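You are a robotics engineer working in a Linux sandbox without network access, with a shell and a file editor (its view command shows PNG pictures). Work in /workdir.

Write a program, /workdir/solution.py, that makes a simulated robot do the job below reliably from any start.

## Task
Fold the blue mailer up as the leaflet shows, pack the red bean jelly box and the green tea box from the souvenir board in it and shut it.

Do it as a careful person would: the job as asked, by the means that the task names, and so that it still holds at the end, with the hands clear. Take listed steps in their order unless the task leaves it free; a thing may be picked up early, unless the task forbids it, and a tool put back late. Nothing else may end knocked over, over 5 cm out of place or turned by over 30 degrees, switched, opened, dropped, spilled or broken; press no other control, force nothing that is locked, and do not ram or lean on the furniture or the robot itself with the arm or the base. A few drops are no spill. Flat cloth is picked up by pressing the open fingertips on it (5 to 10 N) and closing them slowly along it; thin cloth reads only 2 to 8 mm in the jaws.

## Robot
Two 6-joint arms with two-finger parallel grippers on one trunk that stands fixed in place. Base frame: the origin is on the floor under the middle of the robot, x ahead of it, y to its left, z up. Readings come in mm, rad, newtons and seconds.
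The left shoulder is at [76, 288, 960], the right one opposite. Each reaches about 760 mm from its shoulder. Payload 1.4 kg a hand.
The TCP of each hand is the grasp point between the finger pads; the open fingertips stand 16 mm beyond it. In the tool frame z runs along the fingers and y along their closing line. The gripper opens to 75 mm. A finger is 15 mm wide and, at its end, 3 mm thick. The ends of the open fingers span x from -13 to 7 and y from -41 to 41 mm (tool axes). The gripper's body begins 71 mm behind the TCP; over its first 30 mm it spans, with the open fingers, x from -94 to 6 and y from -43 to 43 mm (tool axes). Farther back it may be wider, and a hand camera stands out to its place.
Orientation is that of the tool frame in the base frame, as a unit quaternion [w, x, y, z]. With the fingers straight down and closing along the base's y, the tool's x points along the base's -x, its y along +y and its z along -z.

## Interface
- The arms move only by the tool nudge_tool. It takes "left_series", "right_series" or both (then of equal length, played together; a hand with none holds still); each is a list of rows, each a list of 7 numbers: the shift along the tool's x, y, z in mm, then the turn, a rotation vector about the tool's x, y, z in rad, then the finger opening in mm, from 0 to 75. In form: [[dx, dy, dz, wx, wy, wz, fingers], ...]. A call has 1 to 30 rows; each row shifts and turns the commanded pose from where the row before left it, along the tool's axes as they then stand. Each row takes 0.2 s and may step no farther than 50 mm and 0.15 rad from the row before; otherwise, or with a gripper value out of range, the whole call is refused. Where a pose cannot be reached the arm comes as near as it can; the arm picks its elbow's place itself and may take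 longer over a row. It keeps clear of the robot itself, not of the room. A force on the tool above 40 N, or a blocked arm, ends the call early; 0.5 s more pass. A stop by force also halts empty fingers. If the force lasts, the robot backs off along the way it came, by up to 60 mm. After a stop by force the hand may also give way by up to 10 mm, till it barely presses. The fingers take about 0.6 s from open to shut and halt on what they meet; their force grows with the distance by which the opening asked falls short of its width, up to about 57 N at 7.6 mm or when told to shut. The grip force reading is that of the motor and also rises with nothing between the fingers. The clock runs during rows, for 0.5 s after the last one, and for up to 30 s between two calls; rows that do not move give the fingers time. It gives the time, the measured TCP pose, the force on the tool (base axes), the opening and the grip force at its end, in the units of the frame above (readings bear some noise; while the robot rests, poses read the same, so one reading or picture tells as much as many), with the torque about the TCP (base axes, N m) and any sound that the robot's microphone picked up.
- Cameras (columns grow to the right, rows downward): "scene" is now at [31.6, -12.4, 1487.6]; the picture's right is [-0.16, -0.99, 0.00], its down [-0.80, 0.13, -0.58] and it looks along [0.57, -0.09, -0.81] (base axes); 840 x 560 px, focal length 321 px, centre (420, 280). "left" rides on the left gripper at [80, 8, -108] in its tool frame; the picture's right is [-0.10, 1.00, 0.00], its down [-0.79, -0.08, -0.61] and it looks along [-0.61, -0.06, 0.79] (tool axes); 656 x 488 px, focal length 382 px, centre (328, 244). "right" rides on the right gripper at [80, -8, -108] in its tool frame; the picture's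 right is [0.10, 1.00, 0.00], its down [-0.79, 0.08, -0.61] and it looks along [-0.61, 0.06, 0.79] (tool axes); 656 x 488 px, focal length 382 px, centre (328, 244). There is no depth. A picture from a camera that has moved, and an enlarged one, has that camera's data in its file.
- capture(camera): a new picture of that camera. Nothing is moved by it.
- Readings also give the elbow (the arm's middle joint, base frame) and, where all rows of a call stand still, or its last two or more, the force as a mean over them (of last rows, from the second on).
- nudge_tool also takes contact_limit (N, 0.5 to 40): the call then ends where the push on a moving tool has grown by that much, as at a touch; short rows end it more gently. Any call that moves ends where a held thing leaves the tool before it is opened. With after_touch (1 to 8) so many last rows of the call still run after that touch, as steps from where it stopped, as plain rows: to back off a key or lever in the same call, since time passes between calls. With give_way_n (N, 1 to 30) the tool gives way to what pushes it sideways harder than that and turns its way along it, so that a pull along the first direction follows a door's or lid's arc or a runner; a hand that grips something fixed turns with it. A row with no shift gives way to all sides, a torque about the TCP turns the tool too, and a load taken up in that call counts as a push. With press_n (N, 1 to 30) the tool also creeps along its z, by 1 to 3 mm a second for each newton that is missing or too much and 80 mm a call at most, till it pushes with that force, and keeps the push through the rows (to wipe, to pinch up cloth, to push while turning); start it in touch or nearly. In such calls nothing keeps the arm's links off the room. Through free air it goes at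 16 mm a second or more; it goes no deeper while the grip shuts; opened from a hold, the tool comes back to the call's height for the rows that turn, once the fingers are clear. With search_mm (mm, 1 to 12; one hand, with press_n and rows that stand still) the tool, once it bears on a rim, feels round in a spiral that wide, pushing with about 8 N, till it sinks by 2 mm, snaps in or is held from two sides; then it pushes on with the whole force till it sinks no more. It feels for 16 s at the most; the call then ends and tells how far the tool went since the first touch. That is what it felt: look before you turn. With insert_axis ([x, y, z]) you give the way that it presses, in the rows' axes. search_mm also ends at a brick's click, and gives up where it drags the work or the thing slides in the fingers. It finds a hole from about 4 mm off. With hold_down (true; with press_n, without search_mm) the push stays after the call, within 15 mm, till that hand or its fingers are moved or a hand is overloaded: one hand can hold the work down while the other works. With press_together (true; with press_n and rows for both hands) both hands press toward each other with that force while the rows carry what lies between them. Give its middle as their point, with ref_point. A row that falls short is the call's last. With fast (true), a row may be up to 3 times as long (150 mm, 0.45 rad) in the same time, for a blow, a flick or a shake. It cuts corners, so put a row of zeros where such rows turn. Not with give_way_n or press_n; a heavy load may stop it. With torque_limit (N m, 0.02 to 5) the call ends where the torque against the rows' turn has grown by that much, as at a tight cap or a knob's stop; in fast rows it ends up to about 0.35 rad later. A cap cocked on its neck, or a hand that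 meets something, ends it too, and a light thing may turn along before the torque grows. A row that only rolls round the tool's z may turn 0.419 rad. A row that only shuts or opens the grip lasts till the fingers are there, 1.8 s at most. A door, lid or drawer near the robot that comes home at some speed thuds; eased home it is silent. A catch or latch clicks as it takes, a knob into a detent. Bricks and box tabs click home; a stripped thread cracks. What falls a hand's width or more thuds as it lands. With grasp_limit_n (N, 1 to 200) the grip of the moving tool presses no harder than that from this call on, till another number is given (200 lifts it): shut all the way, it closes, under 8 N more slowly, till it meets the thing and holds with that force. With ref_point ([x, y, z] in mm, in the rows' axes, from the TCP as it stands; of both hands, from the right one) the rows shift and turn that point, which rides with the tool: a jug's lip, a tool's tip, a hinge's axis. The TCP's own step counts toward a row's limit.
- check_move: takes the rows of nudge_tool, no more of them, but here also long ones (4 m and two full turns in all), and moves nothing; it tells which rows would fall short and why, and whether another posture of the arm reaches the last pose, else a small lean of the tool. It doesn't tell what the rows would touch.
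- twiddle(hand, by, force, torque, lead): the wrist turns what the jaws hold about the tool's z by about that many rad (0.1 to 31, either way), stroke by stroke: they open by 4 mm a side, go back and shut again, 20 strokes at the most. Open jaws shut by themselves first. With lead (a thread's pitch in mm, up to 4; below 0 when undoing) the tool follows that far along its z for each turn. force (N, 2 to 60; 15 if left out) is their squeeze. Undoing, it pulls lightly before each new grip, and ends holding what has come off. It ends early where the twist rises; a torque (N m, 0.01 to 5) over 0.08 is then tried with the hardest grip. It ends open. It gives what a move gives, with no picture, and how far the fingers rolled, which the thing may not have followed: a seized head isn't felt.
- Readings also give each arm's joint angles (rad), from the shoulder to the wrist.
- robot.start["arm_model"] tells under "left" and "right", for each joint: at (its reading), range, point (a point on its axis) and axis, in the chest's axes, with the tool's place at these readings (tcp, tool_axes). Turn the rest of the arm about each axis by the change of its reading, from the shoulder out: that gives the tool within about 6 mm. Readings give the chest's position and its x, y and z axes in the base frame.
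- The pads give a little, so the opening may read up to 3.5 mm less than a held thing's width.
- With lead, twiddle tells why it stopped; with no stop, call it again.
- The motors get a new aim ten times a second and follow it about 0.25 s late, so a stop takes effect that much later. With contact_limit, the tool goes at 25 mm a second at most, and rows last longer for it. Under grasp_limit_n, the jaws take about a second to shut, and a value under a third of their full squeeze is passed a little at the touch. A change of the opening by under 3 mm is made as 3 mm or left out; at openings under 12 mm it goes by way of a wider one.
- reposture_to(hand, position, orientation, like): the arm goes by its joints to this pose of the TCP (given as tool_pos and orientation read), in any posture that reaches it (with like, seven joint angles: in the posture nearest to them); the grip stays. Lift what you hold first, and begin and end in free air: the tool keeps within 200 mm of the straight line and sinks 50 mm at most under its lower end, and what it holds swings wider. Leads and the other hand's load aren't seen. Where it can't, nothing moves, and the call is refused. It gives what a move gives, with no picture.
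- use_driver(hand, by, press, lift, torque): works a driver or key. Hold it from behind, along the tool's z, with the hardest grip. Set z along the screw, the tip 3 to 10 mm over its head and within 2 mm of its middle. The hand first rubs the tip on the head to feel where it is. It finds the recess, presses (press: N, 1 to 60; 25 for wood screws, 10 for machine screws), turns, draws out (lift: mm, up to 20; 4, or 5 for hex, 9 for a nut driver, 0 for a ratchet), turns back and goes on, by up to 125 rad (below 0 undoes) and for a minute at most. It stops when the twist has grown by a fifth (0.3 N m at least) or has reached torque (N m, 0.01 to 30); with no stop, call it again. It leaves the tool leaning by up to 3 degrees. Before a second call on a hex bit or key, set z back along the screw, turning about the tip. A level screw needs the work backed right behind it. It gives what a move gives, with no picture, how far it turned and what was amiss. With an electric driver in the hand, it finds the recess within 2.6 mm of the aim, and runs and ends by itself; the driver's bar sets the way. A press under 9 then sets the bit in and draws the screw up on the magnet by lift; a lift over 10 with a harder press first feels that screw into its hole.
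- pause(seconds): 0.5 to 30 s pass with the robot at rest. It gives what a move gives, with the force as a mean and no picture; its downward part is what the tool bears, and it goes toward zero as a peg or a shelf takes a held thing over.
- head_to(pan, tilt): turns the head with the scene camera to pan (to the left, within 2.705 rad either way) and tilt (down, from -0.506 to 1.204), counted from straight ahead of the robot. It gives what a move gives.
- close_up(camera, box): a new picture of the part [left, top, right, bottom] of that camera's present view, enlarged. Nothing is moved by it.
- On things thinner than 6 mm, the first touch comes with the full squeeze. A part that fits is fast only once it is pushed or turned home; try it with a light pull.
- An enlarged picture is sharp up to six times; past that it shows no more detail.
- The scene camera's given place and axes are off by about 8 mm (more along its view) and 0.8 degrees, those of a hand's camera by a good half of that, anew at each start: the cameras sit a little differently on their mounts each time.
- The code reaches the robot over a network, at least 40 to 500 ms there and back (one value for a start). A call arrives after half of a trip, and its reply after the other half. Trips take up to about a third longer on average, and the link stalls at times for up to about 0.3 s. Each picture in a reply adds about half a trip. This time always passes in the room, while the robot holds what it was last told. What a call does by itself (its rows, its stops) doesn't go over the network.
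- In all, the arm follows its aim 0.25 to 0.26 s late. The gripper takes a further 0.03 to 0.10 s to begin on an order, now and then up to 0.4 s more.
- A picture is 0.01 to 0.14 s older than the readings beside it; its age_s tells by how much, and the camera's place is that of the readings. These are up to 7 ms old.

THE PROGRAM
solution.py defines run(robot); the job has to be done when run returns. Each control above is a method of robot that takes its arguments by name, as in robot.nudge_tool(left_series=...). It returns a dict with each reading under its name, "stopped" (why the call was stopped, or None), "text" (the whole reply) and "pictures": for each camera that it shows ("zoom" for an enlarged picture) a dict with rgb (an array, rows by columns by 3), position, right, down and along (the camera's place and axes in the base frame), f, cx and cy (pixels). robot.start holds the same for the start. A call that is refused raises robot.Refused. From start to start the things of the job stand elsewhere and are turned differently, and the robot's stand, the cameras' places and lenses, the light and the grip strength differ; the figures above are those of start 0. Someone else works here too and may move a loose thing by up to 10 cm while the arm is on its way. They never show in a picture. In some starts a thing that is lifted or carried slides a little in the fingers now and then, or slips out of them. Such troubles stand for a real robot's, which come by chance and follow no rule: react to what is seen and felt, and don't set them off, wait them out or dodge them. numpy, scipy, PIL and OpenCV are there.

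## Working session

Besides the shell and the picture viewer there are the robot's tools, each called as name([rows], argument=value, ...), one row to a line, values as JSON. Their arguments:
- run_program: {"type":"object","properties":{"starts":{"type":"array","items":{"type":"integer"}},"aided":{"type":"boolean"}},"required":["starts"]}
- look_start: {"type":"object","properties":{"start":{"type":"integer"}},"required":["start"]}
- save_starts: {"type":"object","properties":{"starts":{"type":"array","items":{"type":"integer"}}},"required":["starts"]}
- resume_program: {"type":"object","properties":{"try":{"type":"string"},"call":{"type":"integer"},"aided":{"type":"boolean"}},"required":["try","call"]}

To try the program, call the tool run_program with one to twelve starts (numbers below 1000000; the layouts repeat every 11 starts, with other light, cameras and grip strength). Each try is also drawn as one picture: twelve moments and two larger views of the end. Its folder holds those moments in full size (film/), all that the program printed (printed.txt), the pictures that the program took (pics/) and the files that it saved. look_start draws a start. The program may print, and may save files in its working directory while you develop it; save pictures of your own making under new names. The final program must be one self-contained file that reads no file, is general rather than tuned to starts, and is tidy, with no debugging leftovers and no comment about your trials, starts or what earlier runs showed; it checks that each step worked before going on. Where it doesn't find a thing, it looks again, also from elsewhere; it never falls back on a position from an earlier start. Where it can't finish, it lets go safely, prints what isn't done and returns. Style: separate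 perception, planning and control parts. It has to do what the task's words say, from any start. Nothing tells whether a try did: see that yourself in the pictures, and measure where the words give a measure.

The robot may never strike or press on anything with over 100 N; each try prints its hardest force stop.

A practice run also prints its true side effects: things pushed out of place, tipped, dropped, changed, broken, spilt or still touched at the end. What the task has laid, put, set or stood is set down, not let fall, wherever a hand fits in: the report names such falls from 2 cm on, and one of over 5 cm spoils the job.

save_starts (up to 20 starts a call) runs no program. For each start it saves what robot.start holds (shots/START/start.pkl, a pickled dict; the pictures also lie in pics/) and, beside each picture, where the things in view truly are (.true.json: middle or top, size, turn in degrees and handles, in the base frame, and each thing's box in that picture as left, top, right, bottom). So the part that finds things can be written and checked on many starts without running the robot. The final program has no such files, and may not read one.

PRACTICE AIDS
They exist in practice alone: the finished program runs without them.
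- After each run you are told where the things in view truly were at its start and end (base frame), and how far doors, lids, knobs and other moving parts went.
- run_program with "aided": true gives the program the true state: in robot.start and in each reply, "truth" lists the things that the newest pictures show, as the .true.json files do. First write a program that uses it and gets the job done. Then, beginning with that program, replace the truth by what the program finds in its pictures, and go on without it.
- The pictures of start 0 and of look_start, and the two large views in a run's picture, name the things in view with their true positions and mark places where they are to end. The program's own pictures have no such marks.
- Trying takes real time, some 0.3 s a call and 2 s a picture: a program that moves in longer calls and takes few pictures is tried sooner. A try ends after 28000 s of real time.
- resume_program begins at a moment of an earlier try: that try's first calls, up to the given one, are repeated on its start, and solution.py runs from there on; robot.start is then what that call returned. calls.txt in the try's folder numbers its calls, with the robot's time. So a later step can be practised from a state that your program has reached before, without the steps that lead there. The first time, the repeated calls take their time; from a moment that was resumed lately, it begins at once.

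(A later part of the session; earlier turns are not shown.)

```bash
cd /workdir && cat src/55_planner.py
```

```text
SET = 0.6                   # the share of a bend that a crease keeps when it is held for a while
RAISE, PACK = "raise the flap ", "pack the "
OVERBEND = 148
UPRIGHT = 88
TUCK_BENT = {"lid": 14, "tuck": 65}
BERTH = 29                  # how far from the mailer's middle each box is to lie
PLACES = {"front": (-60, -30, 30, 60), "tuck": (-40, 0, 40), "wing": (0,), "fear": (0,)}       # for the jaws, along a crease
# How a side wall is rolled: angles of its three creases, the fingertip's radius, the tool's angle, opening and push.
ROLL = np.array([(50, 0, 0, 52, 65, 0, 0), (70, 8, 8, 52, 68, 20, 1), (90, 12, 10, 52, 72, 45, 2),
                 (90, 40, 12, 53, 75, 62, 2), (90, 68, 12, 54, 76, 72, 2), (90, 92, 14, 54, 78, 70, 3),
                 (90, 95, 30, 55, 82, 61, 4), (90, 95, 48, 56, 86, 49, 5), (90, 95, 62, 57, 90, 35, 5)])
# Stations: where before the robot (x, y, turn) both arms get at the mailer best, and what may be tried round them.
FACING, BROADSIDE, ASLANT = (420, 130, -28), (410, 100, -89), (405, 120, -62)
DETOURS = np.array(list(product(range(-45, 106, 15), range(-150, 201, 25), range(-28, 29, 7))))
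DETOUR_SCALE = np.array([50, 90, 14])


def cheapest(routes):
    return min(routes, key=lambda route: route.cost, default=NO_ROUTE)


class Straddles:
    """The ways to set the jaws across a flap: places along its crease, leans in its plane, and either finger inside."""

    def __init__(self, name, places, leans):
        self.name = name
        self.along, self.lean, self.flip = np.array(list(product(places, leans, SIDES)), float).T
        self.axes = np.array([turn(Z, lean) @ axes_from(-Y, y=Z * flip) for lean, flip in zip(self.lean, self.flip)])
        self.corner = TIP - np.outer(np.sign(self.axes[:, 1, 0].round(3)), X) * FINGER_EDGE
        self.cost = (self.lean / 15) ** 2

    def stop(self, mailer, radius, angle, tool, grip, push=NO_PUSH, inner=0.0, under=0.0):
        """The fingertips' leading corner, `inner` towards the inner finger, lies at a radius and angle from the crease.

        The tool stands as if it held the flap at the angle `tool`.
        """
        return Stop(mailer.around(self.name, self.along, radius, angle, under),
                    mailer.crease(self.name).R @ turn(X, tool) @ self.axes, mailer.card(without=[self.name]),
                    grip, push, self.corner + np.outer(self.flip, Y) * inner)

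    def astride(self, mailer, radius, angle, tool):
        """Two stops that bring the open jaws down over the edge of a flap, which may lie aslant between them."""
        slant = (LENGTH[self.name] - radius) * math.sin(math.radians(tool - angle))
        stop = self.stop(mailer, radius, angle, tool, round(abs(slant)) + 17, NO_PUSH, slant / 2)
        return [stop._replace(at=stop.at + Z * (LENGTH[self.name] - radius + 10)), stop]


def poke(mailer, name, along, angle, radius, under=5.0, force=0.0):
    """The stop at which the shut fingertips push a panel, which stands at an angle, square to its face."""
    shape = mailer.bent({name: angle})
    push = shape.crease(name).R @ turn(X, angle) @ Z * force
    shape = shape.loaded(name, shape.around(name, along, radius, angle), push)
    return Stop(shape.around(name, along, radius, angle, under), ANY_AXES, shape.card(), 0, push, BALL)


class Planner:
    """Lists, for each thing that is done to a mailer `m`, the routes by which the hands can do it."""

    def __init__(self, room, arms, tries):
        self.room, self.arms, self.tries = room, arms, tries

    # Routes for either hand, and what the other hand does meanwhile.

    def held_routes(self, stops, cost):
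        return [self.room.held_route(arm, stops, cost) for arm in self.arms.values()]

    def free_routes(self, stops):
        return [self.room.route(arm, stops) for arm in self.arms.values()]

    def with_holder(self, m, route, stops, spots, force=15):
        """Adds the other hand, pressing on one of the spots (x, y, cost), to a route."""
        if not math.isfinite(route.cost):
            return route
        solid, card = arm_solid(self.arms[route.hand], route.aims), swept(stops)
        points = [m.frame([x, y, RIM_HEIGHT if abs(x) == RIM else CARD + 4]) for x, y, _ in spots]
        holds = [self.room.press(self.arms[OTHER[route.hand]], point, force, card, solid) for point in points]
        costs = [hold.cost + spot[2] for hold, spot in zip(holds, spots)]
        return route._replace(cost=route.cost + min(costs), hold=holds[np.argmin(costs)].aims)

    def poke_routes(self, m, stops, spots):
        return [self.with_holder(m, route, stops, spots) for route in self.free_routes(stops)]

    def with_rim_held(self, m, stops, cost, side):
        return [self.with_holder(m, route, stops, [(side * RIM, y, abs(y) / 20) for y in (20, 0, -20)], 13)
                for route in self.held_routes(stops, cost)]

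    def with_front_held(self, m, route, stops, places=(-65, -45, -25, 25, 45, 65), force=12):
        """Adds the other hand, holding the front wall upright and down, to a route."""
        if not math.isfinite(route.cost):
            return route
        ways = Straddles("front", places, range(-60, 61, 10))
        now = m.angles["front"]
        points = swept(stops).points
        card = Card(points[m.frame.local(points)[:, 1] > -50], {})
        holds = ways.astride(m, 35, now, 85)
        holds += [ways.stop(m, 35, UPRIGHT, 85, 0), ways.stop(m, 35, UPRIGHT, UPRIGHT, 0, -Z * force)._replace(card=card)]
        holds += ways.astride(m, 35, max(now, 55), 85)[::-1]
        hold = self.room.held_route(self.arms[OTHER[route.hand]], holds, ways.cost / 8 + np.abs(ways.along) / 20,
                                    arm_solid(self.arms[route.hand], route.aims))
        return route._replace(cost=route.cost + hold.cost, hold=hold.aims)

    # Where the mailer should stand, and how it gets there.

    def awkwardness(self, m, frames, spare):
        """Costs for the mailer's standing over the table's edge or close to other things."""
        overhang = np.array([max(0, spare - 5 - self.room.support(frame(OUTLINES["floor"]))) for frame in frames])
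        gaps = self.room.clearances(m, frames)
        return np.where(gaps < spare / 2, np.inf, (overhang / 8) ** 2 + (np.maximum(0, 1.5 * spare - gaps) / 7) ** 2)

    def better_way(self, m, step, cost):
        """The way to a place near the step's station at which it costs clearly less, or None."""
        frames = [Frame([x, y, self.room.table], turn(Z, yaw)) for x, y, yaw in step.station + DETOURS]
        detours = DETOURS / DETOUR_SCALE
        costs = (detours ** 2).sum(1) + self.awkwardness(m, frames, 22)
        best, best_way, planned = cost - 2, None, 0
        while costs.min() + 4 < min(best, 40) and planned < (12 if best_way else 30):
            k = np.argmin(costs)
            detour, way = self.room.slide_way(m, frames[k])
            if way:
                total = costs[k] + detour + cheapest(step.routes(m.moved(frames[k]), *step.arguments)).cost
                best, best_way = min((best, best_way), (total, way), key=lambda plan: plan[0])
            planned += 1 if way else 0.3
            costs[np.linalg.norm(detours - detours[k], axis=1) < 0.55] = np.inf
        return best_way

    def slide_routes(self, m, name, frames):
        ways = Straddles(name, PLACES[name.rstrip("LR")], range(-45, 46, 15))
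        now, r = m.angles[name], LENGTH[name] - 22
        routes = []
        for first, last in sorted({(max(now, a), max(now, b)) for a in (42, 62, 80) for b in (42, 65, 88)}):
            stops = ways.astride(m, r, now, first)
            stops += [ways.stop(m.moved(frame), r, angle, angle, 0, -Z * 2)
                      for frame, angle in zip(frames, np.linspace(first, last, len(frames)))]
            stops += ways.astride(m.moved(frames[-1]), r, max(now, rest_angle(max(first, last))), last)[::-1]
            cost = ways.cost / 2 + (first - now) ** 2 / 300 + (last - now) / 30 + np.linalg.norm(PANELS[name].hinge) / 40
            routes += self.held_routes(stops, cost)
        return routes

    def slide_route(self, m, way):
        """The route that slides the mailer along a way, or as much of it as one hold allows, and where it ends."""
        plans = []
        for frames, fine in ((way[::3], 0), (way[:13:2], 12), (way[:7], 24)):
            route = cheapest(route for name in m.handles() for route in self.slide_routes(m, name, frames))
            plans.append((route.cost + fine, route, frames[-1]))
            if route.cost < 15:
                break
        return min(plans, key=lambda plan: plan[0])[1:]

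    def next_handle(self, m):
        """The flat flap that is best raised for sliding the mailer by it."""
        def cost(name):
            if name in m.handles() or m.crease(name).R[2, 2] < 0.99:
                return math.inf
            return cheapest(self.prise_routes(m, name)).cost + HANDLES[name] + 4 * self.tries[RAISE + name]

        return min(HANDLES, key=cost)

    # The front and back walls and their ears.

    def prise_routes(self, m, name):
        ways = Straddles(name, PLACES[name.rstrip("LR")], range(-36, 37, 12))
        grip = min(75, LENGTH[name] + 10)
        push = -Z * 27 - m.crease(name).R[:, 1] * 4
        tried = self.tries[RAISE + name]
        dip = (-3.2, -4.7, -2.5, -6)[tried % 4]
        stops = [ways.stop(m, -7, 0, 90 + dip, grip, -Z * 2, grip / 2 + 1.5, -CARD / 2)]
        stops += [ways.stop(m, -7, 0, 90 + roll, grip - 7, push, grip / 2 - 1, -CARD / 2) for roll in (dip, 7, 16, 28, 42)]
        cost = 2 * ways.cost + (tried > 1) * 4 * (ways.along != np.take(np.unique(ways.along), tried, mode="wrap"))
        return self.held_routes(stops, np.where([self.room.support(spot) > 5 for spot in stops[0].point], cost, np.inf))

    def lift_routes(self, m):
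        ways = Straddles("tuck", PLACES["tuck"], range(-45, 46, 15))
        back, lid, tuck = (m.angles[name] for name in ("back", "lid", "tuck"))
        spots = [(x, y, -y / 30) for x in (-60, 0, 60) for y in (-40, -20)]
        routes = []
        for first, top in product((45, 70), (135, 125, 115)):
            stops = ways.astride(m, 36, tuck, max(tuck, first - back - lid))
            for angle, tool in np.linspace((back, max(back + lid + tuck, first)), (top, top - 10), 8):
                shape = m.bent({"back": angle, "lid": lid if angle == back else 0})
                bend = tool - angle - shape.angles["lid"]
                stops.append(ways.stop(shape, 36, bend, bend, 0, shape.panels["lid"].R[:, 1] * 6 * (angle > back)))
            stops += [ways.stop(m.bent({"back": angle}), 36, -10, -10, 0) for angle in (0.85 * top, 0.7 * top)]
            stops += ways.astride(m.bent({"back": SET * top, "lid": 0}), 36, 3, -5)[::-1]
            cost = ways.cost / 2 + np.abs(ways.along) / 20 + (first - 45) / 15 + (135 - top) / 5
            routes += [self.with_holder(m, route, stops, spots) for route in self.held_routes(stops, cost)]
        return routes

    def front_routes(self, m):
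        ways = Straddles("front", PLACES["front"], range(-36, 37, 12))
        now, top, r = m.angles["front"], 140, LENGTH["front"] - 16
        routes = []
        for first, turned in sorted({(max(now, a), b) for a in (40, 52, 64) for b in (130, 118)}):
            stops = ways.astride(m, r, now, first)
            stops += [ways.stop(m, r, angle, angle, 0, -Z * 3) for angle in np.linspace(first, turned, 6)]
            stops += [ways.stop(m, r, turned + (top - turned) * share, turned, 0, -Z * push, inner)
                      for share, push, inner in ((0.3, 4, -1), (0.65, 5, -3), (1, 7, -4))]
            stops += [ways.stop(m, r, top, turned, 20, NO_PUSH, -10, under) for under in (10, 75)]
            routes += self.held_routes(stops, ways.cost + (first - now) ** 2 / 400 + (130 - turned) / 4)
        return routes

    def back_routes(self, m, bend):
        now, routes = m.angles["back"], []
        places = [(now, 115, 30), (now, 115, 12)]
        places += [(angle, r, 5, 2.5) for angle, r in zip(np.linspace(now + 5, 130, 4), (115, 115, 110, 90))]
        places += [(bend, 55, 5, 4), (120, 80, 8), (100, 100, 8), (88, 120, 16)]
        for x in (-55, 0, 55):
            spots = [(side * far, y, abs(side * far - x) / 30)
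                     for side in SIDES for far, y in ((115, -30), (140, -44), (185, -38))]
            routes += self.poke_routes(m, [poke(m, "back", x, *place) for place in places], spots)
        return routes

    def true_routes(self, m, name, firmly):
        now, routes = m.angles[name], []
        to, depth, moment = (92, 4, 330) if firmly else (89, 5, 0)
        way = math.copysign(1, to - now)
        for x, r in product((-70, 70), (52,) * firmly + (100,) * (name == "back")):
            places = [(now, 25, 0), (now, 10, 0), ((now + to) / 2, 5, firmly), (to, depth, moment / r)]
            places += [(to - 4 * way, 8, 0), (to - 7 * way, 16, 0)]
            stops = [poke(m, name, x, angle, r, way * under, force) for angle, under, force in places]
            routes += self.poke_routes(m, stops, [(-50, 0, 0), (0, 0, 0), (50, 0, 0)])
        return routes

    def sweep_routes(self, m, name, to, rest):
        now, r = m.angles[name], LENGTH[name] - 10
        way, up = np.sign(to - now), np.sign(m.crease(name).R[2, 0])
        stops = [poke(m, name, -14 * up, now, radius, way * 14) for radius in (r + 25, r)]
        stops += [poke(m, name, up * np.interp(angle, (0, 90), (-13, -6)), angle, r, way * 5, way * strength(name) / r)
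                  for angle in np.linspace(now + way * 8, to, 2 + int(abs(to - now) / 25))]
        stops += [poke(m, name, 0, angle, r, way * under) for angle, under in (((to + rest) / 2, 8), (rest, 18))]
        return self.poke_routes(m, stops, [(-PANELS[name].outward[0] * x, 0, x / 100) for x in (0, 30, 60)])

    # The side walls.

    def raise_routes(self, m, side):
        places = [(16, radius, radius * math.tan(math.radians(16)) - 8) for radius in (150, 114)]
        places += [(angle, 120, 5, 1) for angle in (16, 35, 55, 75, 95)] + [(75, 120, 8), (52, 120, 16)]
        stops = [poke(m, "outer" + SUFFIX[side], 35 * side, *place) for place in places]
        return [self.with_front_held(m, route, stops, (-25 * side, -45 * side), 0) for route in self.free_routes(stops)]

    def roll_routes(self, m, side):
        outer, top, inner, *ears = (part + SUFFIX[side] for part in ("outer", "top", "inner", "fear", "bear"))
        ways = Straddles(inner, (-25, -12, 0, 12, 25), range(-48, 49, 8))
        now = [m.angles[name] for name in (outer, top, inner)]
        curl, curls = now[1] + now[2], ROLL[:, 1] + ROLL[:, 2]

        def stop(wall, strip, flap, radius, tool, grip, force=0, under=2):
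            shape = m.bent({outer: wall, top: strip, "front": UPRIGHT} | {ear: max(m.angles[ear], wall) for ear in ears})
            push = (shape.crease(inner).R @ turn(X, flap) @ Z if flap < 30 else -Z) * force
            card = shape.card(without=[inner] if curl < 45 else [inner, top, outer])
            return ways.stop(shape, radius, flap, tool - wall - strip, grip, push, grip / 2 + 1, under)._replace(card=card)

        if curl < 45:
            stops = [stop(*now, 52, 66, 0, under=under) for under in (30, 12)]
            stops += [stop(*row) for row in ROLL[ROLL[:, 0] + curls > sum(now) + 15]]
        else:                                   # its creases are slack by now, so the outer finger must keep it upright
            stops = [stop(wall, *[min(curl, 107, 178 - wall) / 2] * 2, 54, 68 - 0.55 * (90 - wall), grip, under=5)
                     for wall, grip in ((min(now[0], 50), 75), (70, 62), (90, 61))]
            stops.insert(0, stops[0]._replace(at=stops[0].at + Z * min(curl, 107) / 2.5))
            stops += [stop(*row, round(0.82 * grip), force) for *row, grip, force in ROLL[curls > 100]]
        stops += [stop(90, 90, 90, radius, 90, 30, under=10) for radius in (56, -20)]
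        routes = self.held_routes(stops, ways.cost / 4 + np.abs(ways.along) / 25)
        if m.angles["outer" + SUFFIX[-side]] > 80:
            spots = [(-side * x, y, 0) for x in (30, 55, RIM) for y in (-25, 0)]
            return [self.with_holder(m, route, stops, spots, 12) for route in routes]
        return [self.with_front_held(m, route, stops) for route in routes]

    # The boxes.

    def berth(self, m, good, loose, packed):
        """Where in the mailer a box is to lie: beside the other one, or on it if that leaves no room."""
        if not packed:
            def cost(x):
                return sum(min(50, cheapest(self.pack_routes(m, box, (x if box is good else -x, 4, CARD))).cost)
                           for box in loose if box)

            return min(BERTH, -BERTH, key=cost), 4, CARD
        (other,) = packed
        side = -np.sign(other[:, 0].mean())
        x = max(BERTH, (side * other[:, 0]).max() + good.size[1] / 2 + 10)
        return (side * x, 4, CARD) if x + good.size[1] / 2 < 70 else (other[:, 0].mean(), 4, other[:, 2].max())

    def pack_routes(self, m, good, berth):
        holds = product((-12, 0, 12), range(-48, 49, 6), range(-20, 21, 10), (-8, 0, 8), SIDES, SIDES)
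        along, lean, skew, tilt, flip, end = np.array(list(holds)).T
        axes = turns(X, tilt) @ turns(Z, skew) @ turns(Y, lean + 180) @ turns(Z, 90 + 90 * flip)
        corner = TIP - np.outer(np.sign(axes[:, 2, 0].round(3)), X) * FINGER_EDGE - np.outer(np.abs(tilt) / 3, -Z)
        there = m.frame.R @ turns(Z, 90 * end)
        width = good.size[1]
        wide, lift = (width + 14, 90) if m.holds(good.frame.p) else (75, 60)

        def stop(foot, R, height, grip):
            return Stop(foot + along[:, None] * R[..., 0] + Z * (5 + height), R @ axes, m.card(), grip, NO_PUSH, corner)

        stops = [stop(good.frame.p, good.frame.R, height, grip) for height, grip in ((45, wide), (0, wide), (lift, width))]
        stops += [stop(m.frame(berth - Y * short), there, height, width + wider)
                  for short, height, wider in ((45, 92, 0), (5, 88, 0), (3, 30, 0), (0, 0, 0), (0, 0, 9), (0, 80, 9))]
        cost = (lean / 30) ** 2 + np.abs(along) / 10 + (skew / 10) ** 2 + np.abs(tilt) / 4
        bare = Room(self.room.table)
        bare.slack = self.room.slack

        def with_carry(arm):
            route = bare.held_route(arm, stops, cost)
            if not math.isfinite(route.cost):
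                return route
            taken, lifted, gate = (aim.pose for aim in route.aims[1:4])
            carry, _ = self.room.carry_way(arm, lifted, gate, m.card(), NOTHING, taken.local(good.skin()))
            return route._replace(cost=route.cost + carry / 15)

        return [with_carry(arm) for arm in self.arms.values()]

    # The lid.

    def open_routes(self, m):
        lid, tuck, routes = m.angles["lid"], m.angles["tuck"], []
        for side, tool in product(SIDES, (55, 35)):
            ways = Straddles("tuck", (side * 10, side * 30), range(-45, 46, 15))
            first = min(tuck, tool - lid)
            stops = ways.astride(m, 38, tuck, first)
            stops += [ways.stop(m.bent({"lid": a}), 38, b, b, 0) for a, b in np.linspace((lid, first), (-12, 15), 5)]
            stops += ways.astride(m.bent({"lid": 0}), 38, max(tuck, 5), 10)[::-1]
            routes += self.with_rim_held(m, stops, ways.cost / 4 + (55 - tool) / 8, side)
        return routes

    def wing_routes(self, m, name, to, rest):
        now, r = m.angles[name], LENGTH[name] - 10
        low = -16 * np.sign(m.crease(name).R[2, 0])
        stops = [poke(m, name, low, now, radius, 14) for radius in (r + 25, r)]
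        stops += [poke(m, name, low, angle, r, 5, 1.8) for angle in np.linspace(now + 8, to, 2 + int((to - now) / 25))]
        stops += [poke(m, name, low, angle, r, under) for angle, under in ((0.8 * to, 8), (rest, 18))]
        return [self.with_front_held(m, route, stops) for route in self.free_routes(stops)]

    def bend_routes(self, m):
        lid, tuck, routes = m.angles["lid"], m.angles["tuck"], []
        for side, tool in product(SIDES, (55, 42)):
            ways = Straddles("tuck", (side * 10, side * 30), range(-45, 46, 15))
            stops = ways.astride(m, 38, tuck, tuck)
            stops += [ways.stop(m.bent({"lid": a}), 38, b, b, 0)
                      for a, b in [*np.linspace((lid, tuck), (tool - 103, 103), 4), (tool - 56, 56)]]
            for ahead, bend, force, under in ((0, 58, 0, 4), (13, 70, 3, 2), (19, 85, 4, 2), (24, 100, 4, 2),
                                              (28, 112, 4, 2), (15, 66, 0, 10)):
                shape = m.bent({"lid": tool - 58 + ahead, "tuck": bend})
                stops.append(ways.stop(shape, 38, bend, 58 - ahead, 28, shape.panels["tuck"].R[:, 2] * force, -14, under))
            stops += [stops[-1]._replace(at=stops[-1].at + Z * 30)]
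            routes += self.with_rim_held(m, stops, ways.cost / 4 + (55 - tool) / 8, side)
        route = cheapest(routes)
        if math.isfinite(route.cost):           # the bent flap will bar the front wall, by which the mailer is slid
            route = route._replace(cost=route.cost + min(30, cheapest(self.tuck_routes(m.bent(TUCK_BENT))).cost))
        return [route]

    def tuck_routes(self, m):
        def stop(lid, tuck, slack, force=0, under=2, radius=35):
            shape = m.bent({"lid": lid, "tuck": tuck})
            _, y, z = turn(X, tuck) @ Y * radius + Y * 36
            grip, tool = min(75, math.hypot(y, z) + slack), max(least - lid, math.degrees(math.atan2(z, y)) - 90)
            return ways.stop(shape, radius, tuck, tool, grip, shape.panels["tuck"].R[:, 2] * force, grip / 2, under)

        now, routes = (m.angles["lid"], m.angles["tuck"]), []
        for side, least in product(SIDES, (-20, -8)):
            ways = Straddles("tuck", (side * 20, side * 40), range(-45, 46, 15))
            first = stop(*now, 16, 0, 6)
            stops = [first._replace(at=first.at + Z * 25), first]
            stops += [stop(a, b, 8, 3) for a, b in np.linspace(now, (45, 112), 4)[1:]]
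            stops += [stop(57, 112, 6, 3), stop(68, 110, 6, 3), stop(74, 108, 6, 3, radius=30), stop(71, 104, 14, radius=30)]
            stops += [stops[-1]._replace(at=stops[-1].at + Z * 35)]
            routes += self.with_rim_held(m, stops, ways.cost / 2 + (20 + least) / 10, side)
        return routes

    def shut_routes(self, m):
        stops = [poke(m, "lid", 0, m.angles["lid"], 90, under) for under in (25, 10)]
        stops += [poke(m.bent({"tuck": 90}), "lid", 0, 90, 90, under) for under in (5, 30)]
        return self.free_routes(stops)
```

```bash
cd /workdir && cat dev/aid.py dev/tail.py dev/e44.py dev/e49.py; cat src/60_body.py src/62_hands.py
```

```text
# ---- dev helpers
import pickle, sys, os, types, time, glob, traceback
np.set_printoptions(precision=1, suppress=True, linewidth=200)
TRUTH={}; FRESH=[]; DEV=dict(G=Frame(),cap=2600,marks=True,hist=[],t0=time.time()); LAST={}
SHORT={'front wall':'front','back wall':'back','lid':'lid','tuck flap':'tuck'}
for w,s in (('left','L'),('right','R')):
    SHORT.update({w+' front ear':'fear'+s,w+' back ear':'bear'+s,w+' outer wall':'outer'+s,w+' wall top':'top'+s,w+' inner wall':'inner'+s,w+' lid wing':'wing'+s})
_print=print
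def log(*a):
    with open('log.txt','a') as f: _print(*a,file=f)
def print(*a):
    log('PRINT',*a); DEV['hist'].append('!' if a[0].startswith('Trying') else a[0][:90]); job=DEV.get('job')
    if job and a[0].startswith('Trying') and 'no way' not in a[0]:
        for h in HANDS: job.mark(f'FAIL {h} miss {job.body.miss(h)@job.mailer.frame.R}',h); job.eyes.hand_picture(h); keep('fail'+h,job)
        job.eyes.close_up(job.mailer.frame([0,0,60]),170); keep('fail',job)
class Halt(BaseException): pass
class Counted:
    def __init__(s,robot,n=0): s._r=robot; s.n=n; s.start=robot.start; s.Refused=robot.Refused; s.see(robot.start)
    def see(s,r):
        if r.get('truth'):
            FRESH[:]=[t['name'].replace('blue mailer ','') for t in r['truth']]
            for n,t in zip(FRESH,r['truth']): TRUTH[n]=t
        s.t=max([s.__dict__.get('t',0)]+[v for k,v in r.items() if k.startswith('time') and isinstance(v,float)])
        if s.n==2: log({k:str(v)[:30] for k,v in r.items() if 'left' not in k and 'right' not in k})
    def __getattr__(s,k):
        f=getattr(s._r,k)
        def g(**kw):
            try: r=f(**kw)
            except s.Refused as e: log('  REFUSED',s.n,k,str(e)[:200]); raise
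            s.n+=1; s.see(r)
            for key in r:
                if 'out of reach' in key: log('  SHORT',s.n,key,str(r[key])[:160])
            if r.get('heard'): log('  SOUND',s.n,r['heard'])
            if r.get('stopped'): log('  STOP',s.n,str(r['stopped'])[:90])
            return r
        return g
def which_start(): return int(os.getcwd().rsplit('start',1)[1].split('_')[0])
def yaw_of(F): return math.degrees(math.atan2(F.R[1,0],F.R[0,0]))
def truth_mailer():
    t=TRUTH['blue mailer']; M=Frame(np.array(t['centre'])-[0,0,1.5],turn(Z,t['yaw']))
    A=[(SHORT[n],TRUTH[n]) for n in FRESH if n in SHORT and PANELS[SHORT[n]].parent=='floor']
    if len(A)>1:
        a=np.array([PANELS[n].hinge for n,_ in A]+[(0,0)]); w=np.array([p['pivot'][:2] for _,p in A]+[t['centre'][:2]])
        za=(a-a.mean(0))@[1,1j]; zw=(w-w.mean(0))@[1,1j]; R=turn(Z,np.degrees(np.angle((zw*za.conj()).sum())))
        M=Frame([*(w.mean(0)-R[:2,:2]@a.mean(0)),M.p[2]],R)
    return Mailer(DEV['G']@M,{SHORT[n]:TRUTH[n]['now'] for n in TRUTH if n in SHORT})
def true_good(n):
    t=TRUTH[n]; return Good(n,DEV['G']@Frame(np.array(t['centre'])-Z*t['size'][2]/2,turn(Z,t['yaw'])),t['size'])
def state(tag):
    t=TRUTH['blue mailer']; now={SHORT[n]:TRUTH[n]['now'] for n in FRESH if n in SHORT}
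    now.update(x=t['centre'][0],y=t['centre'][1],yaw=t['yaw'],tilt=t.get('tilt',0))
    for n in GOODS:
        if n in TRUTH: now.update({n[0]+k:v for k,v in zip('xyzwt',[*TRUTH[n]['centre'],TRUTH[n]['yaw'],TRUTH[n].get('tilt',0)])})
    ch={k:v for k,v in now.items() if abs(v-LAST.get(k,0))>1.4}; LAST.update(ch)
    log(tag,' '.join(f"{k}={v:.0f}" for k,v in sorted(ch.items())))
def _mark(self,tag,hand=None,name=None,pic=False):
    b=self.body; r=b.robot
    if tag.startswith('STEP'):
        log(tag,f'#{r.n} t={r.t:.0f}'); w=tag[5:].split(':')[0].split(); DEV['hist'].append(w[0][:4]+'-'+(w[-1] if w[-1] not in('wall','box','flap','in','upright') else w[2][:5])); return
    if not hand: return log(' ',tag)
    tag=f"  {tag} #{r.n} {self.mailer.frame.local(b.pose(hand)(TIP)).round().astype(int)} g{b.opening(hand):.0f}/{b.reply[hand+'_grasp_force']:.0f} F{np.linalg.norm(b.reply[hand+'_force']):.0f},{np.linalg.norm(b.reply[OTHER[hand]+'_force']):.0f}"
    if not (DEV['marks'] or 'FAIL' in tag) or not TRUTH: return log(tag)
    r.capture(camera=hand); seen=set(FRESH)
    if pic: self.eyes.close_up(self.mailer.frame([0,0,60]),170)
    elif name and not any(SHORT.get(n)==name for n in seen): r.capture(camera='scene')
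    FRESH[:]=seen|set(FRESH)
    state(tag)
Skills.mark=_mark
_slide=Planner.slide_route
def _s(self,m,way):
    log(f'  SLIDE {way[-1].p[:2]} {yaw_of(way[-1]):.0f} via {way[9].p[:2].round()} {yaw_of(way[9]):.0f}'); DEV['hist'][-1]='~'; return _slide(self,m,way)
Planner.slide_route=_s
_awk=Planner.awkwardness
def _aw(self,*a):
    r=_awk(self,*a); f=sys._getframe(1)
    if f.f_code.co_name=='attempt': L=f.f_locals; L['self'].mark("STEP %s: %s %.1f %.1f" % (L['step'].what,L['route'].hand,L['route'].cost,L['route'].cost+r[0]))
    return r
Planner.awkwardness=_aw
def _moved(hand,f):
    job=f.f_locals.get('self')
    if isinstance(job,Skills) and f.f_code.co_name not in ('end','let_go','hold_for'):
        L=f.f_locals; job.mark(f.f_code.co_name[:9]+(f" {L['force']:.0f}N after {148-L.get('lack',148):.0f}" if 'force' in L else ''),hand)
_move=Body.move
def _mv(self,aims,*a,**k): _move(self,aims,*a,**k); _moved(list(aims)[0],sys._getframe(1))
Body.move=_mv
_follow=Body.follow
def _fo(self,hand,aims,**k):
    for aim in aims: _follow(self,hand,[aim],**k); _moved(hand,sys._getframe(1))
Body.follow=_fo
_settle=Body.settle
def _se(self,hand,within=1.5,rounds=4,most=14):
    seq=[]
    for _ in range(rounds):
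        seq.append(self.miss(hand).round().astype(int)); _settle(self,hand,within,1,math.inf)
    d=self.drives[hand]
    if rounds==4 and np.linalg.norm(self.miss(hand))>7: log('  UNSETTLED',hand,*seq,self.miss(hand).round().astype(int),'trim',np.degrees(d.trim),'lag',np.degrees(d.command-self.joints(hand)),'q',np.degrees(d.q).round())
    _settle(self,hand,within,0,most)
Body.settle=_se
_pinit=Picture.__init__
def _pi(self,shot): _pinit(self,shot); DEV['pic']=(self,shot['rgb'])
Picture.__init__=_pi
def packed():
    pic,raw=DEV['pic']; return dict(p=pic.camera.p,R=pic.camera.R,f=pic.f,centre=pic.centre,hidden=cv2.imencode('.png',pic.hidden)[1],png=cv2.imencode('.png',raw)[1])
def flat(m): return (m.frame.p.copy(),m.frame.R,dict(m.angles))
def keep(kind,job,**more):
    n=job.body.robot.n
    pickle.dump(dict(pic=packed(),n=n,true=flat(truth_mailer()) if TRUTH else None,seen=flat(job.mailer),fresh=[SHORT.get(x,x) for x in FRESH],latched=set(job.latched),
        goods={g:(true_good(g).frame.p,true_good(g).frame.R,true_good(g).size) for g in GOODS if g in TRUTH},last=DEV['hist'][-1:],outline=job.room.outline)|more,open(f'{kind}_{n:04d}.pkl','wb'))
def wrap(cls,name,after):
    f=getattr(cls,name)
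    def g(self,*a): r=f(self,*a); after(self,r,*a); return r
    setattr(cls,name,g)
SAW={}
def _vm(self,r,likely,frame):
    m,share=r; keep('look',DEV['job'],guess=flat(likely[0].moved(frame)),seen=flat(m))
    now=dict(m.angles,x=m.frame.p[0],y=m.frame.p[1],yaw=yaw_of(m.frame)); ch={k:v for k,v in now.items() if abs(v-SAW.get(k,0))>2.5}; SAW.update(ch); err=''
    if TRUTH:
        T=truth_mailer(); e=np.r_[T.frame.local(m.frame.p)[:2],np.degrees(to_rotvec(m.frame.R@T.frame.R.T)[2]),[m.angles[n]-T.angles[n] for n in NAMES[1:]]]
        err=' '.join(f"{n}{v:+.0f}" for n,v in zip(['x','y','yaw']+NAMES[1:],e) if abs(v)>{'x':2.5,'y':2.5,'yaw':1,'top':15,'inn':15}.get(n[:3],6) and (n in('x','y','yaw') or n in [SHORT.get(x) for x in FRESH]))
    log(f'SAW #{self.body.robot.n} {share:.2f}',' '.join(f"{k}={v:.0f}" for k,v in sorted(ch.items())),'ERR '*bool(err)+err)
wrap(Eyes,'view_of_mailer',_vm)
def _fg(self,g,name,*a):
    keep('goods',DEV['job']); log('GOOD',name[:3],g and (g.frame.p[:2],round(yaw_of(g.frame)),g.size),'err',g and name in TRUTH and g.frame.p-true_good(name).frame.p)
wrap(Eyes,'find_good',_fg)
def _uh(self,r,hand,g): keep('under',DEV['job'],good=(g.name,g.frame.p,g.frame.R,g.size),ok=r)
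wrap(Eyes,'is_under_hand',_uh)
wrap(Job,'look',lambda self,r:checkpoint(self))
def _mod():
    m=types.ModuleType(__name__); m.__dict__.update(globals()); sys.modules['<run_path>']=m
def checkpoint(job):
    _mod(); r=job.body.robot; job.body.robot=None; job.body.reply={k:v for k,v in job.body.reply.items() if k!='pictures'}; rgb=job.eyes.whole.rgb; job.eyes.whole.rgb=None
    pickle.dump((job,TRUTH,DEV['G']),open(f'ck_{r.n}.pkl','wb')); job.body.robot=r; job.eyes.whole.rgb=rgb
    if r.t>DEV['cap']: raise Halt
def resume(robot,run,n):
    _mod(); job,T,DEV['G']=pickle.load(open(glob.glob(f'/workdir/runs/{run}*/ck_{n}.pkl')[0],'rb')); job.body.robot=Counted(robot,n); DEV['job']=job
    if robot.start.get('truth'): TRUTH.update(T|TRUTH)
    return job
_ready=get_ready
def get_ready(eyes,hands):
    M=truth_mailer().frame if TRUTH else None
    job=DEV['job']=_ready(eyes,hands)
    if M:
        M2=truth_mailer().frame; DEV['G']=job.mailer.frame@M2.inverse(); log('READY',job.mailer.frame.p-M2.p,M2.p-M.p,round(yaw_of(DEV['G']),2),eyes.body.robot.t)
    return job
_main=run
def run(robot): _main(Counted(robot))

_run=run
def run(robot):
    try: _run(robot); _print('DONE',end=' ')
    except BaseException as e:
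        _print('EXC',repr(e)[:200],[(f.name,f.lineno) for f in traceback.extract_tb(e.__traceback__)][2:])
    _print(' '.join(DEV['hist']),f'cpu {time.process_time():.0f} wall {time.time()-DEV["t0"]:.0f}')
TRIES=5
DEV['marks']=False
DEV['marks']=False; DEV['cap']=3000
_m0=Skills.mark
def _m1(self,tag,hand=None,name=None,pic=False): return _m0(self,tag,hand,name,DEV['marks'])
Skills.mark=_m1
_roll=Skills.roll_side
def _r(self,route,side):
    DEV['marks']=True; log('  ROUTE',[self.mailer.frame.local(a.pose(TIP)).round().astype(int).tolist() for a in route.aims],'z',route.aims[4].pose.R[:,2]@self.mailer.frame.R*10,'x',route.aims[4].pose.R[:,0]@self.mailer.frame.R*10)
    try: _roll(self,route,side)
    finally: DEV['marks']=False; DEV['cap']=0
Skills.roll_side=_r
# ---------------------------------------------------------------------------
# Control
# ---------------------------------------------------------------------------
class Drive:
    """Turns aims of one hand into rows, leading each soft joint by its friction and by the wanted push."""

    def __init__(self, arm, reply):
        self.arm = arm
        self.grip = float(np.clip(reply[arm.hand + "_grip_width"], 0, 75))
        self.anchor(reply)

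    def anchor(self, reply):
        self.q = self.arm.joints(reply)
        self.command = self.q.copy()
        self.heading = np.zeros(6)
        self.trim = np.zeros(6)
        self.push, self.at = NO_PUSH, TIP

    @property
    def pose(self):
        return self.arm.true_pose(self.q, self.arm.give(self.q, 0))

    def lead(self, q, grip, push, at):
        """The joint command under which the arm comes to q and exerts the push."""
        arm = self.arm
        self.heading = np.clip(self.heading + (q - self.q) / 0.002, -1, 1)
        self.q, self.grip, self.push, self.at = q, grip, push, at
        return q + (arm.FRICTION + arm.BACKLASH) * self.heading + self.trim + arm.push_torques(q, push, at) / arm.STIFFNESS

    def rows_needed(self, command):
        step = self.arm.read_pose(self.command).inverse() @ self.arm.read_pose(command)
        return max(1, math.ceil(np.linalg.norm(step.p) / 46), math.ceil(np.linalg.norm(to_rotvec(step.R)) / 0.14))

    def rows_to(self, command, count):
        poses = [self.arm.read_pose(q) for q in np.linspace(self.command, command, count + 1)]
        self.command = command
        steps = [a.inverse() @ b for a, b in zip(poses, poses[1:])]
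        return [[*step.p, *to_rotvec(step.R), self.grip] for step in steps]


class Body:
    """Moves the arms to true poses and keeps the latest readings."""

    def __init__(self, robot):
        self.robot = robot
        self.reply = robot.start
        self.clicked = False
        self.adrift = set()
        self.arms = {hand: Arm(hand) for hand in HANDS}
        self.drives = {hand: Drive(self.arms[hand], robot.start) for hand in HANDS}

    def note(self, reply):
        if "left_joint angles" in reply:
            self.reply = reply
        if "click" in reply.get("heard", ""):
            self.clicked = True
        return reply

    def joints(self, hand):
        return self.arms[hand].joints(self.reply)

    def give(self, hand):
        q = self.joints(hand)
        return self.arms[hand].give(q, np.tanh((self.drives[hand].command - q) / 0.003))

    def pose(self, hand):
        return self.arms[hand].true_pose(self.joints(hand), self.give(hand))

    def opening(self, hand):
        return self.reply[hand + "_grip_width"]

    def nearest_hands(self, point):
        return sorted(HANDS, key=lambda hand: np.linalg.norm(self.arms[hand].foot - point))

    def _solve(self, hand, pose):
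        q, margin = self.arms[hand].solve(pose)
        if margin < 0.01:
            raise Trouble(f"a pose is out of the {hand} arm's reach")
        return q

    def _track(self, aims, step, by_joints):
        """Per hand, the joint angles, opening and push of each row; the hands pass their aims together."""
        state = {hand: Aim(d.pose, d.grip, d.push, d.at) for hand, d in self.drives.items() if hand in aims}
        track = {hand: [] for hand in aims}
        for k in range(max(map(len, aims.values()))):
            legs = {}
            for hand, old in state.items():
                new = aims[hand][min(k, len(aims[hand]) - 1)]
                state[hand] = Aim(*(a if b is None else b for a, b in zip(old, new)))
                legs[hand] = (old, state[hand])
            ends = {hand: [self.arms[hand].solve(a.pose)[0], self._solve(hand, b.pose)] for hand, (a, b) in legs.items()}
            count = 1
            for hand, (a, b) in legs.items():
                length = max(np.linalg.norm(b.pose.p - a.pose.p), 300 * np.linalg.norm(to_rotvec(a.pose.R.T @ b.pose.R)))
                if by_joints:
                    way = [self.arms[hand].read_pose(q) for q in np.linspace(*ends[hand], 9)]
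                    length = 8 * max(max(np.linalg.norm(u.p - v.p), 300 * np.linalg.norm(to_rotvec(u.R.T @ v.R)))
                                     for u, v in zip(way, way[1:]))
                count = max(count, math.ceil(length / step), math.ceil(np.linalg.norm(np.subtract(b.push, a.push)) / 4))
            for share in np.arange(1, count + 1) / count:
                for hand, (a, b) in legs.items():
                    q0, q1 = ends[hand]
                    q = q0 + (q1 - q0) * share if by_joints else self._solve(hand, a.pose.towards(b.pose, share))
                    track[hand].append((q, b.grip, a.push + np.subtract(b.push, a.push) * share, b.at))
        return track

    def _play(self, track, **options):
        """Sends the track in calls. A call that ends because the card left the jaws goes on from there."""
        done, total = 0, max(map(len, track.values()))
        while done < total:
            rows, origins = {hand: [] for hand in track}, []
            while done < total and len(origins) < 26:
                commands = {hand: self.drives[hand].lead(*track[hand][done]) for hand in track}
                count = max(self.drives[hand].rows_needed(command) for hand, command in commands.items())
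                for hand, command in commands.items():
                    rows[hand] += self.drives[hand].rows_to(command, count)
                origins += [done] * count
                done += 1
            try:
                reply = self.note(self.robot.nudge_tool(**{hand + "_series": rows[hand] for hand in rows}, **options))
            except self.robot.Refused as refusal:
                self.adrift.update(rows)
                raise Trouble(f"a move was refused: {refusal}") from refusal
            if reply["stopped"]:
                for hand, drive in self.drives.items():
                    if hand not in track and drive.push.any():
                        track[hand] = [(drive.q, drive.grip, drive.push, drive.at)] * total
                    drive.anchor(reply)
                row = re.search(r"row (\d+)", reply["stopped"])
                if "left the tool" not in reply["stopped"] or not row:
                    self.adrift.update(HANDS)
                    raise Trouble("a move ended early: " + reply["stopped"])
                done = origins[min(int(row[1]), len(origins)) - 1]
            for key in (key for key in reply if "out of reach" in key):
                short = [hand for hand in HANDS if hand in key]
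                self.adrift.update(short)
                for hand in short:
                    self.arms[hand].barred.append(self.joints(hand))
                lack = max(map(float, re.findall(r"short by ([\d.]+) mm", str(reply[key]))), default=math.inf)
                if lack > 12 or any(np.linalg.norm(self.miss(hand)) > 30 for hand in short):
                    raise Trouble(f"{key}: {reply[key]}")

    def anchor(self, hand):
        """After a move that fell short, sets the robot's command to where the hand is, so that it is known again."""
        if hand in self.adrift:
            place, axes, joints = (self.reply[hand + key] for key in ("_tool_pos", "_orientation", "_joint angles"))
            self.drives[hand].anchor(self.reply)
            with suppress(self.robot.Refused):
                self.note(self.robot.reposture_to(hand=hand, position=place, orientation=axes, like=joints))
                self.adrift.remove(hand)

    def check_command(self, hand):
        """In free air, the joints trail their command by no more than their friction."""
        if np.any(np.abs(self.drives[hand].command - self.joints(hand)) > Arm.FRICTION + 0.012):
            self.adrift.add(hand)
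        self.anchor(hand)

    def move(self, aims, step=25, wait=0, by_joints=False, **options):
        """Takes each hand through its list of aims, at most `step` mm a row, then rests for `wait` rows."""
        track = self._track(aims, step, by_joints)
        self._play({hand: rows + rows[-1:] * wait for hand, rows in track.items()}, **options)

    def press(self, hand, push, most=33):
        """Builds up a push as far as the force reading allows; returns the share of it that is on."""
        for share in (0.6, 0.74, 0.87, 1):
            self.move({hand: [Aim(push=push * share)]})
            if np.linalg.norm(self.reply[hand + "_force"]) * (1 + 0.13 / share) > most:
                break
        return share

    def pause(self, seconds):
        self.note(self.robot.pause(seconds=seconds))

    def miss(self, hand):
        """How far the fingertips are from their aim."""
        return self.pose(hand)(TIP) - self.drives[hand].pose(TIP)

    def settle(self, hand, within=1.5, rounds=4, most=14):
        """In free air or against a light load, takes out what the joints still lack."""
        drive = self.drives[hand]
        for _ in range(rounds):
            if np.linalg.norm(self.miss(hand)) < within:
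                break
            lack = drive.q + drive.arm.give(drive.q, 0) - self.joints(hand) - self.give(hand)
            drive.heading = np.clip(drive.heading + np.clip(lack / 0.004, -0.7, 0.7), -1, 1)
            drive.trim = np.clip(drive.trim + 0.7 * lack, -0.04, 0.04)
            self._play({hand: [(drive.q, drive.grip, drive.push, drive.at)]})
        if np.linalg.norm(self.miss(hand)) > most:
            raise Trouble(f"the {hand} hand is held up")

    def follow(self, hand, aims, step=10, within=3):
        """Goes from aim to aim against a light load, and makes sure of each."""
        for aim in aims:
            self.move({hand: [aim]}, step=step)
            self.settle(hand, within, 2, within + 12)

    def relax(self, hand):
        """The hand stays where it is, and stops pushing."""
        self.anchor(hand)
        drive = self.drives[hand]
        drive.q, drive.heading, drive.trim = self.joints(hand), np.zeros(6), np.zeros(6)
        self._play({hand: [(drive.q, drive.grip, NO_PUSH, drive.at)]})


class Hands:
    """Takes the hands to and from their work round what is in the way."""

    def __init__(self, body, room):
        self.body, self.room = body, room

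    def solid(self, hand):
        """The other arm as it stands."""
        drive = self.body.drives[OTHER[hand]]
        return arm_solid(drive.arm, [Aim(drive.pose, drive.grip, drive.push, drive.at)])

    def travel(self, hand, pose, grip, mailer):
        self.body.check_command(hand)
        drive = self.body.drives[hand]
        drive.trim = np.zeros(6)
        way = self.room.way(drive.arm, drive.pose, pose, min(grip, drive.grip), mailer.card(), self.solid(hand))
        first = drive.arm.true_pose((drive.q + drive.arm.solve(way[0])[0]) / 2, drive.arm.give(drive.q, 0))
        self.body.move({hand: [Aim(first, None, NO_PUSH)] + [Aim(pose, grip) for pose in way]}, step=35, by_joints=True)

    def carry(self, hand, pose, load, mailer):
        drive = self.body.drives[hand]
        drive.trim = np.zeros(6)
        _, way = self.room.carry_way(drive.arm, drive.pose, pose, mailer.card(), self.solid(hand), load)
        if not way:
            raise Trouble(f"the {hand} arm has no free way for its load")
        self.body.move({hand: [Aim(pose) for pose in way]})
        self.body.settle(hand)

    def standoff(self, hand, pose, grip, mailer):
        return self.room.standoff(self.body.arms[hand], pose, grip, mailer.card(), self.solid(hand))

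    def reach(self, hand, aim, mailer, exactly=False):
        """Comes to an aim; the last bit is straight and slow."""
        off = self.standoff(hand, aim.pose, aim.grip, mailer)
        self.travel(hand, off, aim.grip, mailer)
        if exactly:
            self.body.move({hand: [Aim(aim.pose.towards(off, 0.25))]}, step=12)
            self.body.settle(hand)
        self.body.move({hand: [aim._replace(push=NO_PUSH), aim]}, step=4 if exactly else 10)

    def leave(self, hand, mailer):
        drive = self.body.drives[hand]
        self.body.move({hand: [Aim(None, None, NO_PUSH), Aim(self.standoff(hand, drive.pose, drive.grip, mailer))]}, step=12)

    def park(self, hand, mailer):
        arm = self.body.arms[hand]
        pose = arm.true_pose(np.array([0.7 * arm.side, 0.1, 1.7, 1.2, 0, 0]))
        if np.linalg.norm(self.body.drives[hand].pose.p - pose.p) > 10:
            self.travel(hand, pose, self.body.drives[hand].grip, mailer)
```

```bash
cd /workdir && ls runs | tail -20; ls runs/098_start4004 | head -60; tail -30 runs/098_start4004/log.txt; tail -30 runs/098_start4007/log.txt; sed -n 370,390p runs/097_start4004/calls.txt | cut -c1-150; sed -n 370,385p runs/097_start4007/calls.txt | cut -c1-150
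```

```text
094_start3018
094_start3022
094_start3023
094_start3024
095_start3018
096_start3018
097_start4000
097_start4001
097_start4002
097_start4003
097_start4004
097_start4005
097_start4006
097_start4007
097_start4008
097_start4009
097_start4010
097_start4011
098_start4004
098_start4007
calls.txt
ck_113.pkl
ck_138.pkl
ck_161.pkl
ck_189.pkl
ck_202.pkl
ck_233.pkl
ck_267.pkl
ck_299.pkl
ck_330.pkl
ck_355.pkl
ck_367.pkl
ck_396.pkl
ck_463.pkl
ck_62.pkl
ck_79.pkl
ck_97.pkl
film
film.png
goods_0057.pkl
goods_0060.pkl
log.txt
look_0062.pkl
look_0079.pkl
look_0097.pkl
look_0113.pkl
look_0138.pkl
look_0161.pkl
look_0189.pkl
look_0202.pkl
look_0233.pkl
look_0267.pkl
look_0299.pkl
look_0330.pkl
look_0355.pkl
look_0367.pkl
look_0396.pkl
look_0463.pkl
pics
printed.txt
solution.py
  take #359 [-30 -61  44] g3/57 F2,5
  take #360 [-30 -61  44] g3/57 F3,4
  slide #361 [-40 -69  44] g3/57 F5,5
  slide #363 [-30 -65  76] g18/0 F4,4
SAW #367 0.84 x=411 yaw=-95 ERR wingL-6
STEP set the back wall upright: right 2.8 2.8 #367 t=768
  true_up #382 [67 94 94] g0/39 F11,24
  true_up #385 [ 66  74 100] g0/39 F8,25
  true_up #386 [ 67  58 102] g0/39 F8,25
  true_up #388 [ 68  84 105] g0/39 F8,24
SAW #396 0.86 back=91 x=415 ERR wingL-7
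STEP roll the side wall L: left 5.0 5.0 #396 t=830
  ROUTE [[-200, -6, 77], [-187, -6, 89], [-134, -6, 120], [-98, -6, 118], [-80, -6, 101], [-71, -6, 75], [-70, -6, 49], [-72, -6, 35], [-77, -6, 24], [-81, -6, 17], [-93, -6, 14], [-93, -6, 90]] z [ 2.2  5.3 -8.2] x [ 1.4 -8.5 -5.1]
  take #402 [ 22 -62  41] g18/0 F6,3 back=89 bearL=85 bearR=87 fearL=85 fearR=91 front=83 gw=-116 gx=579 gy=-303 gz=759 outerL=47 rw=-116 rx=491 ry=-261 rz=760 x=404 y=97 yaw=-95
  take #405 [ 21 -63  42] g2/57 F4,3 front=85
  take #408 [ 22 -57  42] g2/57 F6,4 x=407
  roll_side #417 [-186   -8   89] g0/38 F2,14 back=87 front=88
  roll_side #420 [-133   -8  118] g20/0 F3,13 bearL=88 fearL=88 innerL=2 outerL=76 topL=3
  roll_side #423 [-100   -8  118] g45/0 F5,13 bearL=90 fearL=90 innerL=10 outerL=90 topL=11
  roll_side #426 [-80  -7 100] g62/0 F4,14 innerL=14 topL=38
  roll_side #429 [-69  -6  74] g72/1 F4,13 topL=66
  roll_side #432 [-73  -6  47] g69/0 F5,13 innerL=16 outerL=87 topL=94
  roll_side #437 [-73  -9  32] g61/1 F3,14 innerL=28 outerL=88 topL=98
  roll_side #440 [-76  -8  23] g49/0 F5,13 innerL=43
  roll_side #443 [-79  -9  17] g35/1 F5,13 innerL=56
  squeeze #446 [-91  -7  15] g8/56 F13,12 innerL=108 outerL=90 topL=72 x=409
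  SOUND 449 click, click
  squeeze #449 [-92  -8   5] g9/5 F21,12 innerL=99 topL=81
  roll_side #453 [-94  -6  91] g30/0 F4,12 
SAW #463 0.76 bearL=90 fearL=90 front=88 innerL=96 outerL=90 topL=83 y=95 
  slide #379 [-64 -57  45] g3/55 F6,1
  slide #381 [-30 -64  76] g17/0 F3,3
SAW #386 0.96 y=98 yaw=-97 
STEP set the back wall upright: right 1.9 1.9 #386 t=806
  true_up #395 [67 91 95] g0/43 F6,22
  true_up #398 [65 70 98] g0/42 F4,23
  true_up #399 [68 58 91] g0/43 F13,24
  true_up #401 [67 82 95] g0/42 F12,22
SAW #408 0.95 back=90 bearL=87 lid=3 x=426 
STEP roll the side wall L: left 5.0 5.0 #408 t=858
  ROUTE [[-198, -6, 80], [-184, -6, 91], [-134, -6, 120], [-98, -6, 118], [-80, -6, 101], [-71, -6, 75], [-70, -6, 49], [-72, -6, 35], [-77, -6, 24], [-81, -6, 17], [-93, -6, 14], [-93, -6, 90]] z [ 2.2  5.3 -8.2] x [ 1.4 -8.5 -5.1]
  take #415 [ 22 -61  42] g17/0 F5,3 back=91 bearL=87 bearR=82 fearL=90 fearR=90 front=85 gw=-147 gx=492 gy=-430 gz=757 outerL=49 rw=-147 rx=440 ry=-352 rz=758 x=417 y=91 yaw=-97
  take #418 [ 20 -62  43] g2/55 F2,3 
  take #421 [ 21 -60  42] g2/55 F4,3 
  roll_side #432 [-184   -7   94] g0/42 F5,13 front=87 x=419
  roll_side #435 [-131   -8  121] g20/0 F4,13 back=89 innerL=2 outerL=77 topL=2
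  roll_side #438 [-98  -9 118] g45/0 F3,13 bearL=90 innerL=10 outerL=90 topL=12
  roll_side #441 [-78  -8 101] g62/0 F4,13 innerL=14 topL=39
  roll_side #444 [-67  -7  74] g72/0 F4,13 topL=68
  roll_side #448 [-72  -8  46] g69/0 F1,12 innerL=19 outerL=87 topL=93
  roll_side #452 [-69  -7  33] g61/1 F3,14 innerL=29 topL=96
  roll_side #455 [-76  -6  24] g48/0 F3,14 innerL=44 outerL=90 topL=99
  roll_side #458 [-79  -7  16] g35/0 F5,13 innerL=55
  squeeze #461 [-92  -5  16] g9/39 F14,12 innerL=107 topL=73
  squeeze #464 [-94  -8  11] g9/39 F31,12 
  squeeze #468 [-86 -13  13] g35/0 F4,13 innerL=101 topL=78
  SOUND 471 click, click
  squeeze #471 [-91  -9   7] g8/56 F11,12 innerL=99 topL=81
  roll_side #475 [-95  -5  89] g30/0 F4,12 
SAW #485 0.82 bearL=90 front=88 innerL=96 lid=-1 outerL=90 topL=83 wingL=-4 
370 773.3 s nudge_tool
371 777.2 s nudge_tool
372 785.9 s pause
373 788.5 s nudge_tool
374 790.4 s nudge_tool
375 791.5 s nudge_tool
376 794.1 s nudge_tool
377 795.7 s nudge_tool
378 799.0 s nudge_tool
379 804.3 s nudge_tool
380 804.6 s capture
381 804.9 s close_up
382 814.9 s nudge_tool
383 816.1 s nudge_tool
384 818.0 s nudge_tool
385 823.0 s nudge_tool
386 824.5 s nudge_tool
387 825.5 s nudge_tool
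388 826.4 s nudge_tool
389 827.3 s nudge_tool
390 829.9 s nudge_tool
370 784.5 s nudge_tool
371 786.1 s nudge_tool
372 787.0 s nudge_tool
373 789.6 s nudge_tool
374 791.2 s nudge_tool
375 794.6 s nudge_tool
376 799.4 s nudge_tool
377 799.6 s capture
378 800.0 s close_up
379 809.7 s nudge_tool
380 810.9 s nudge_tool
381 812.8 s nudge_tool
382 818.0 s nudge_tool
383 819.5 s nudge_tool
384 820.5 s nudge_tool
385 821.5 s nudge_tool
```

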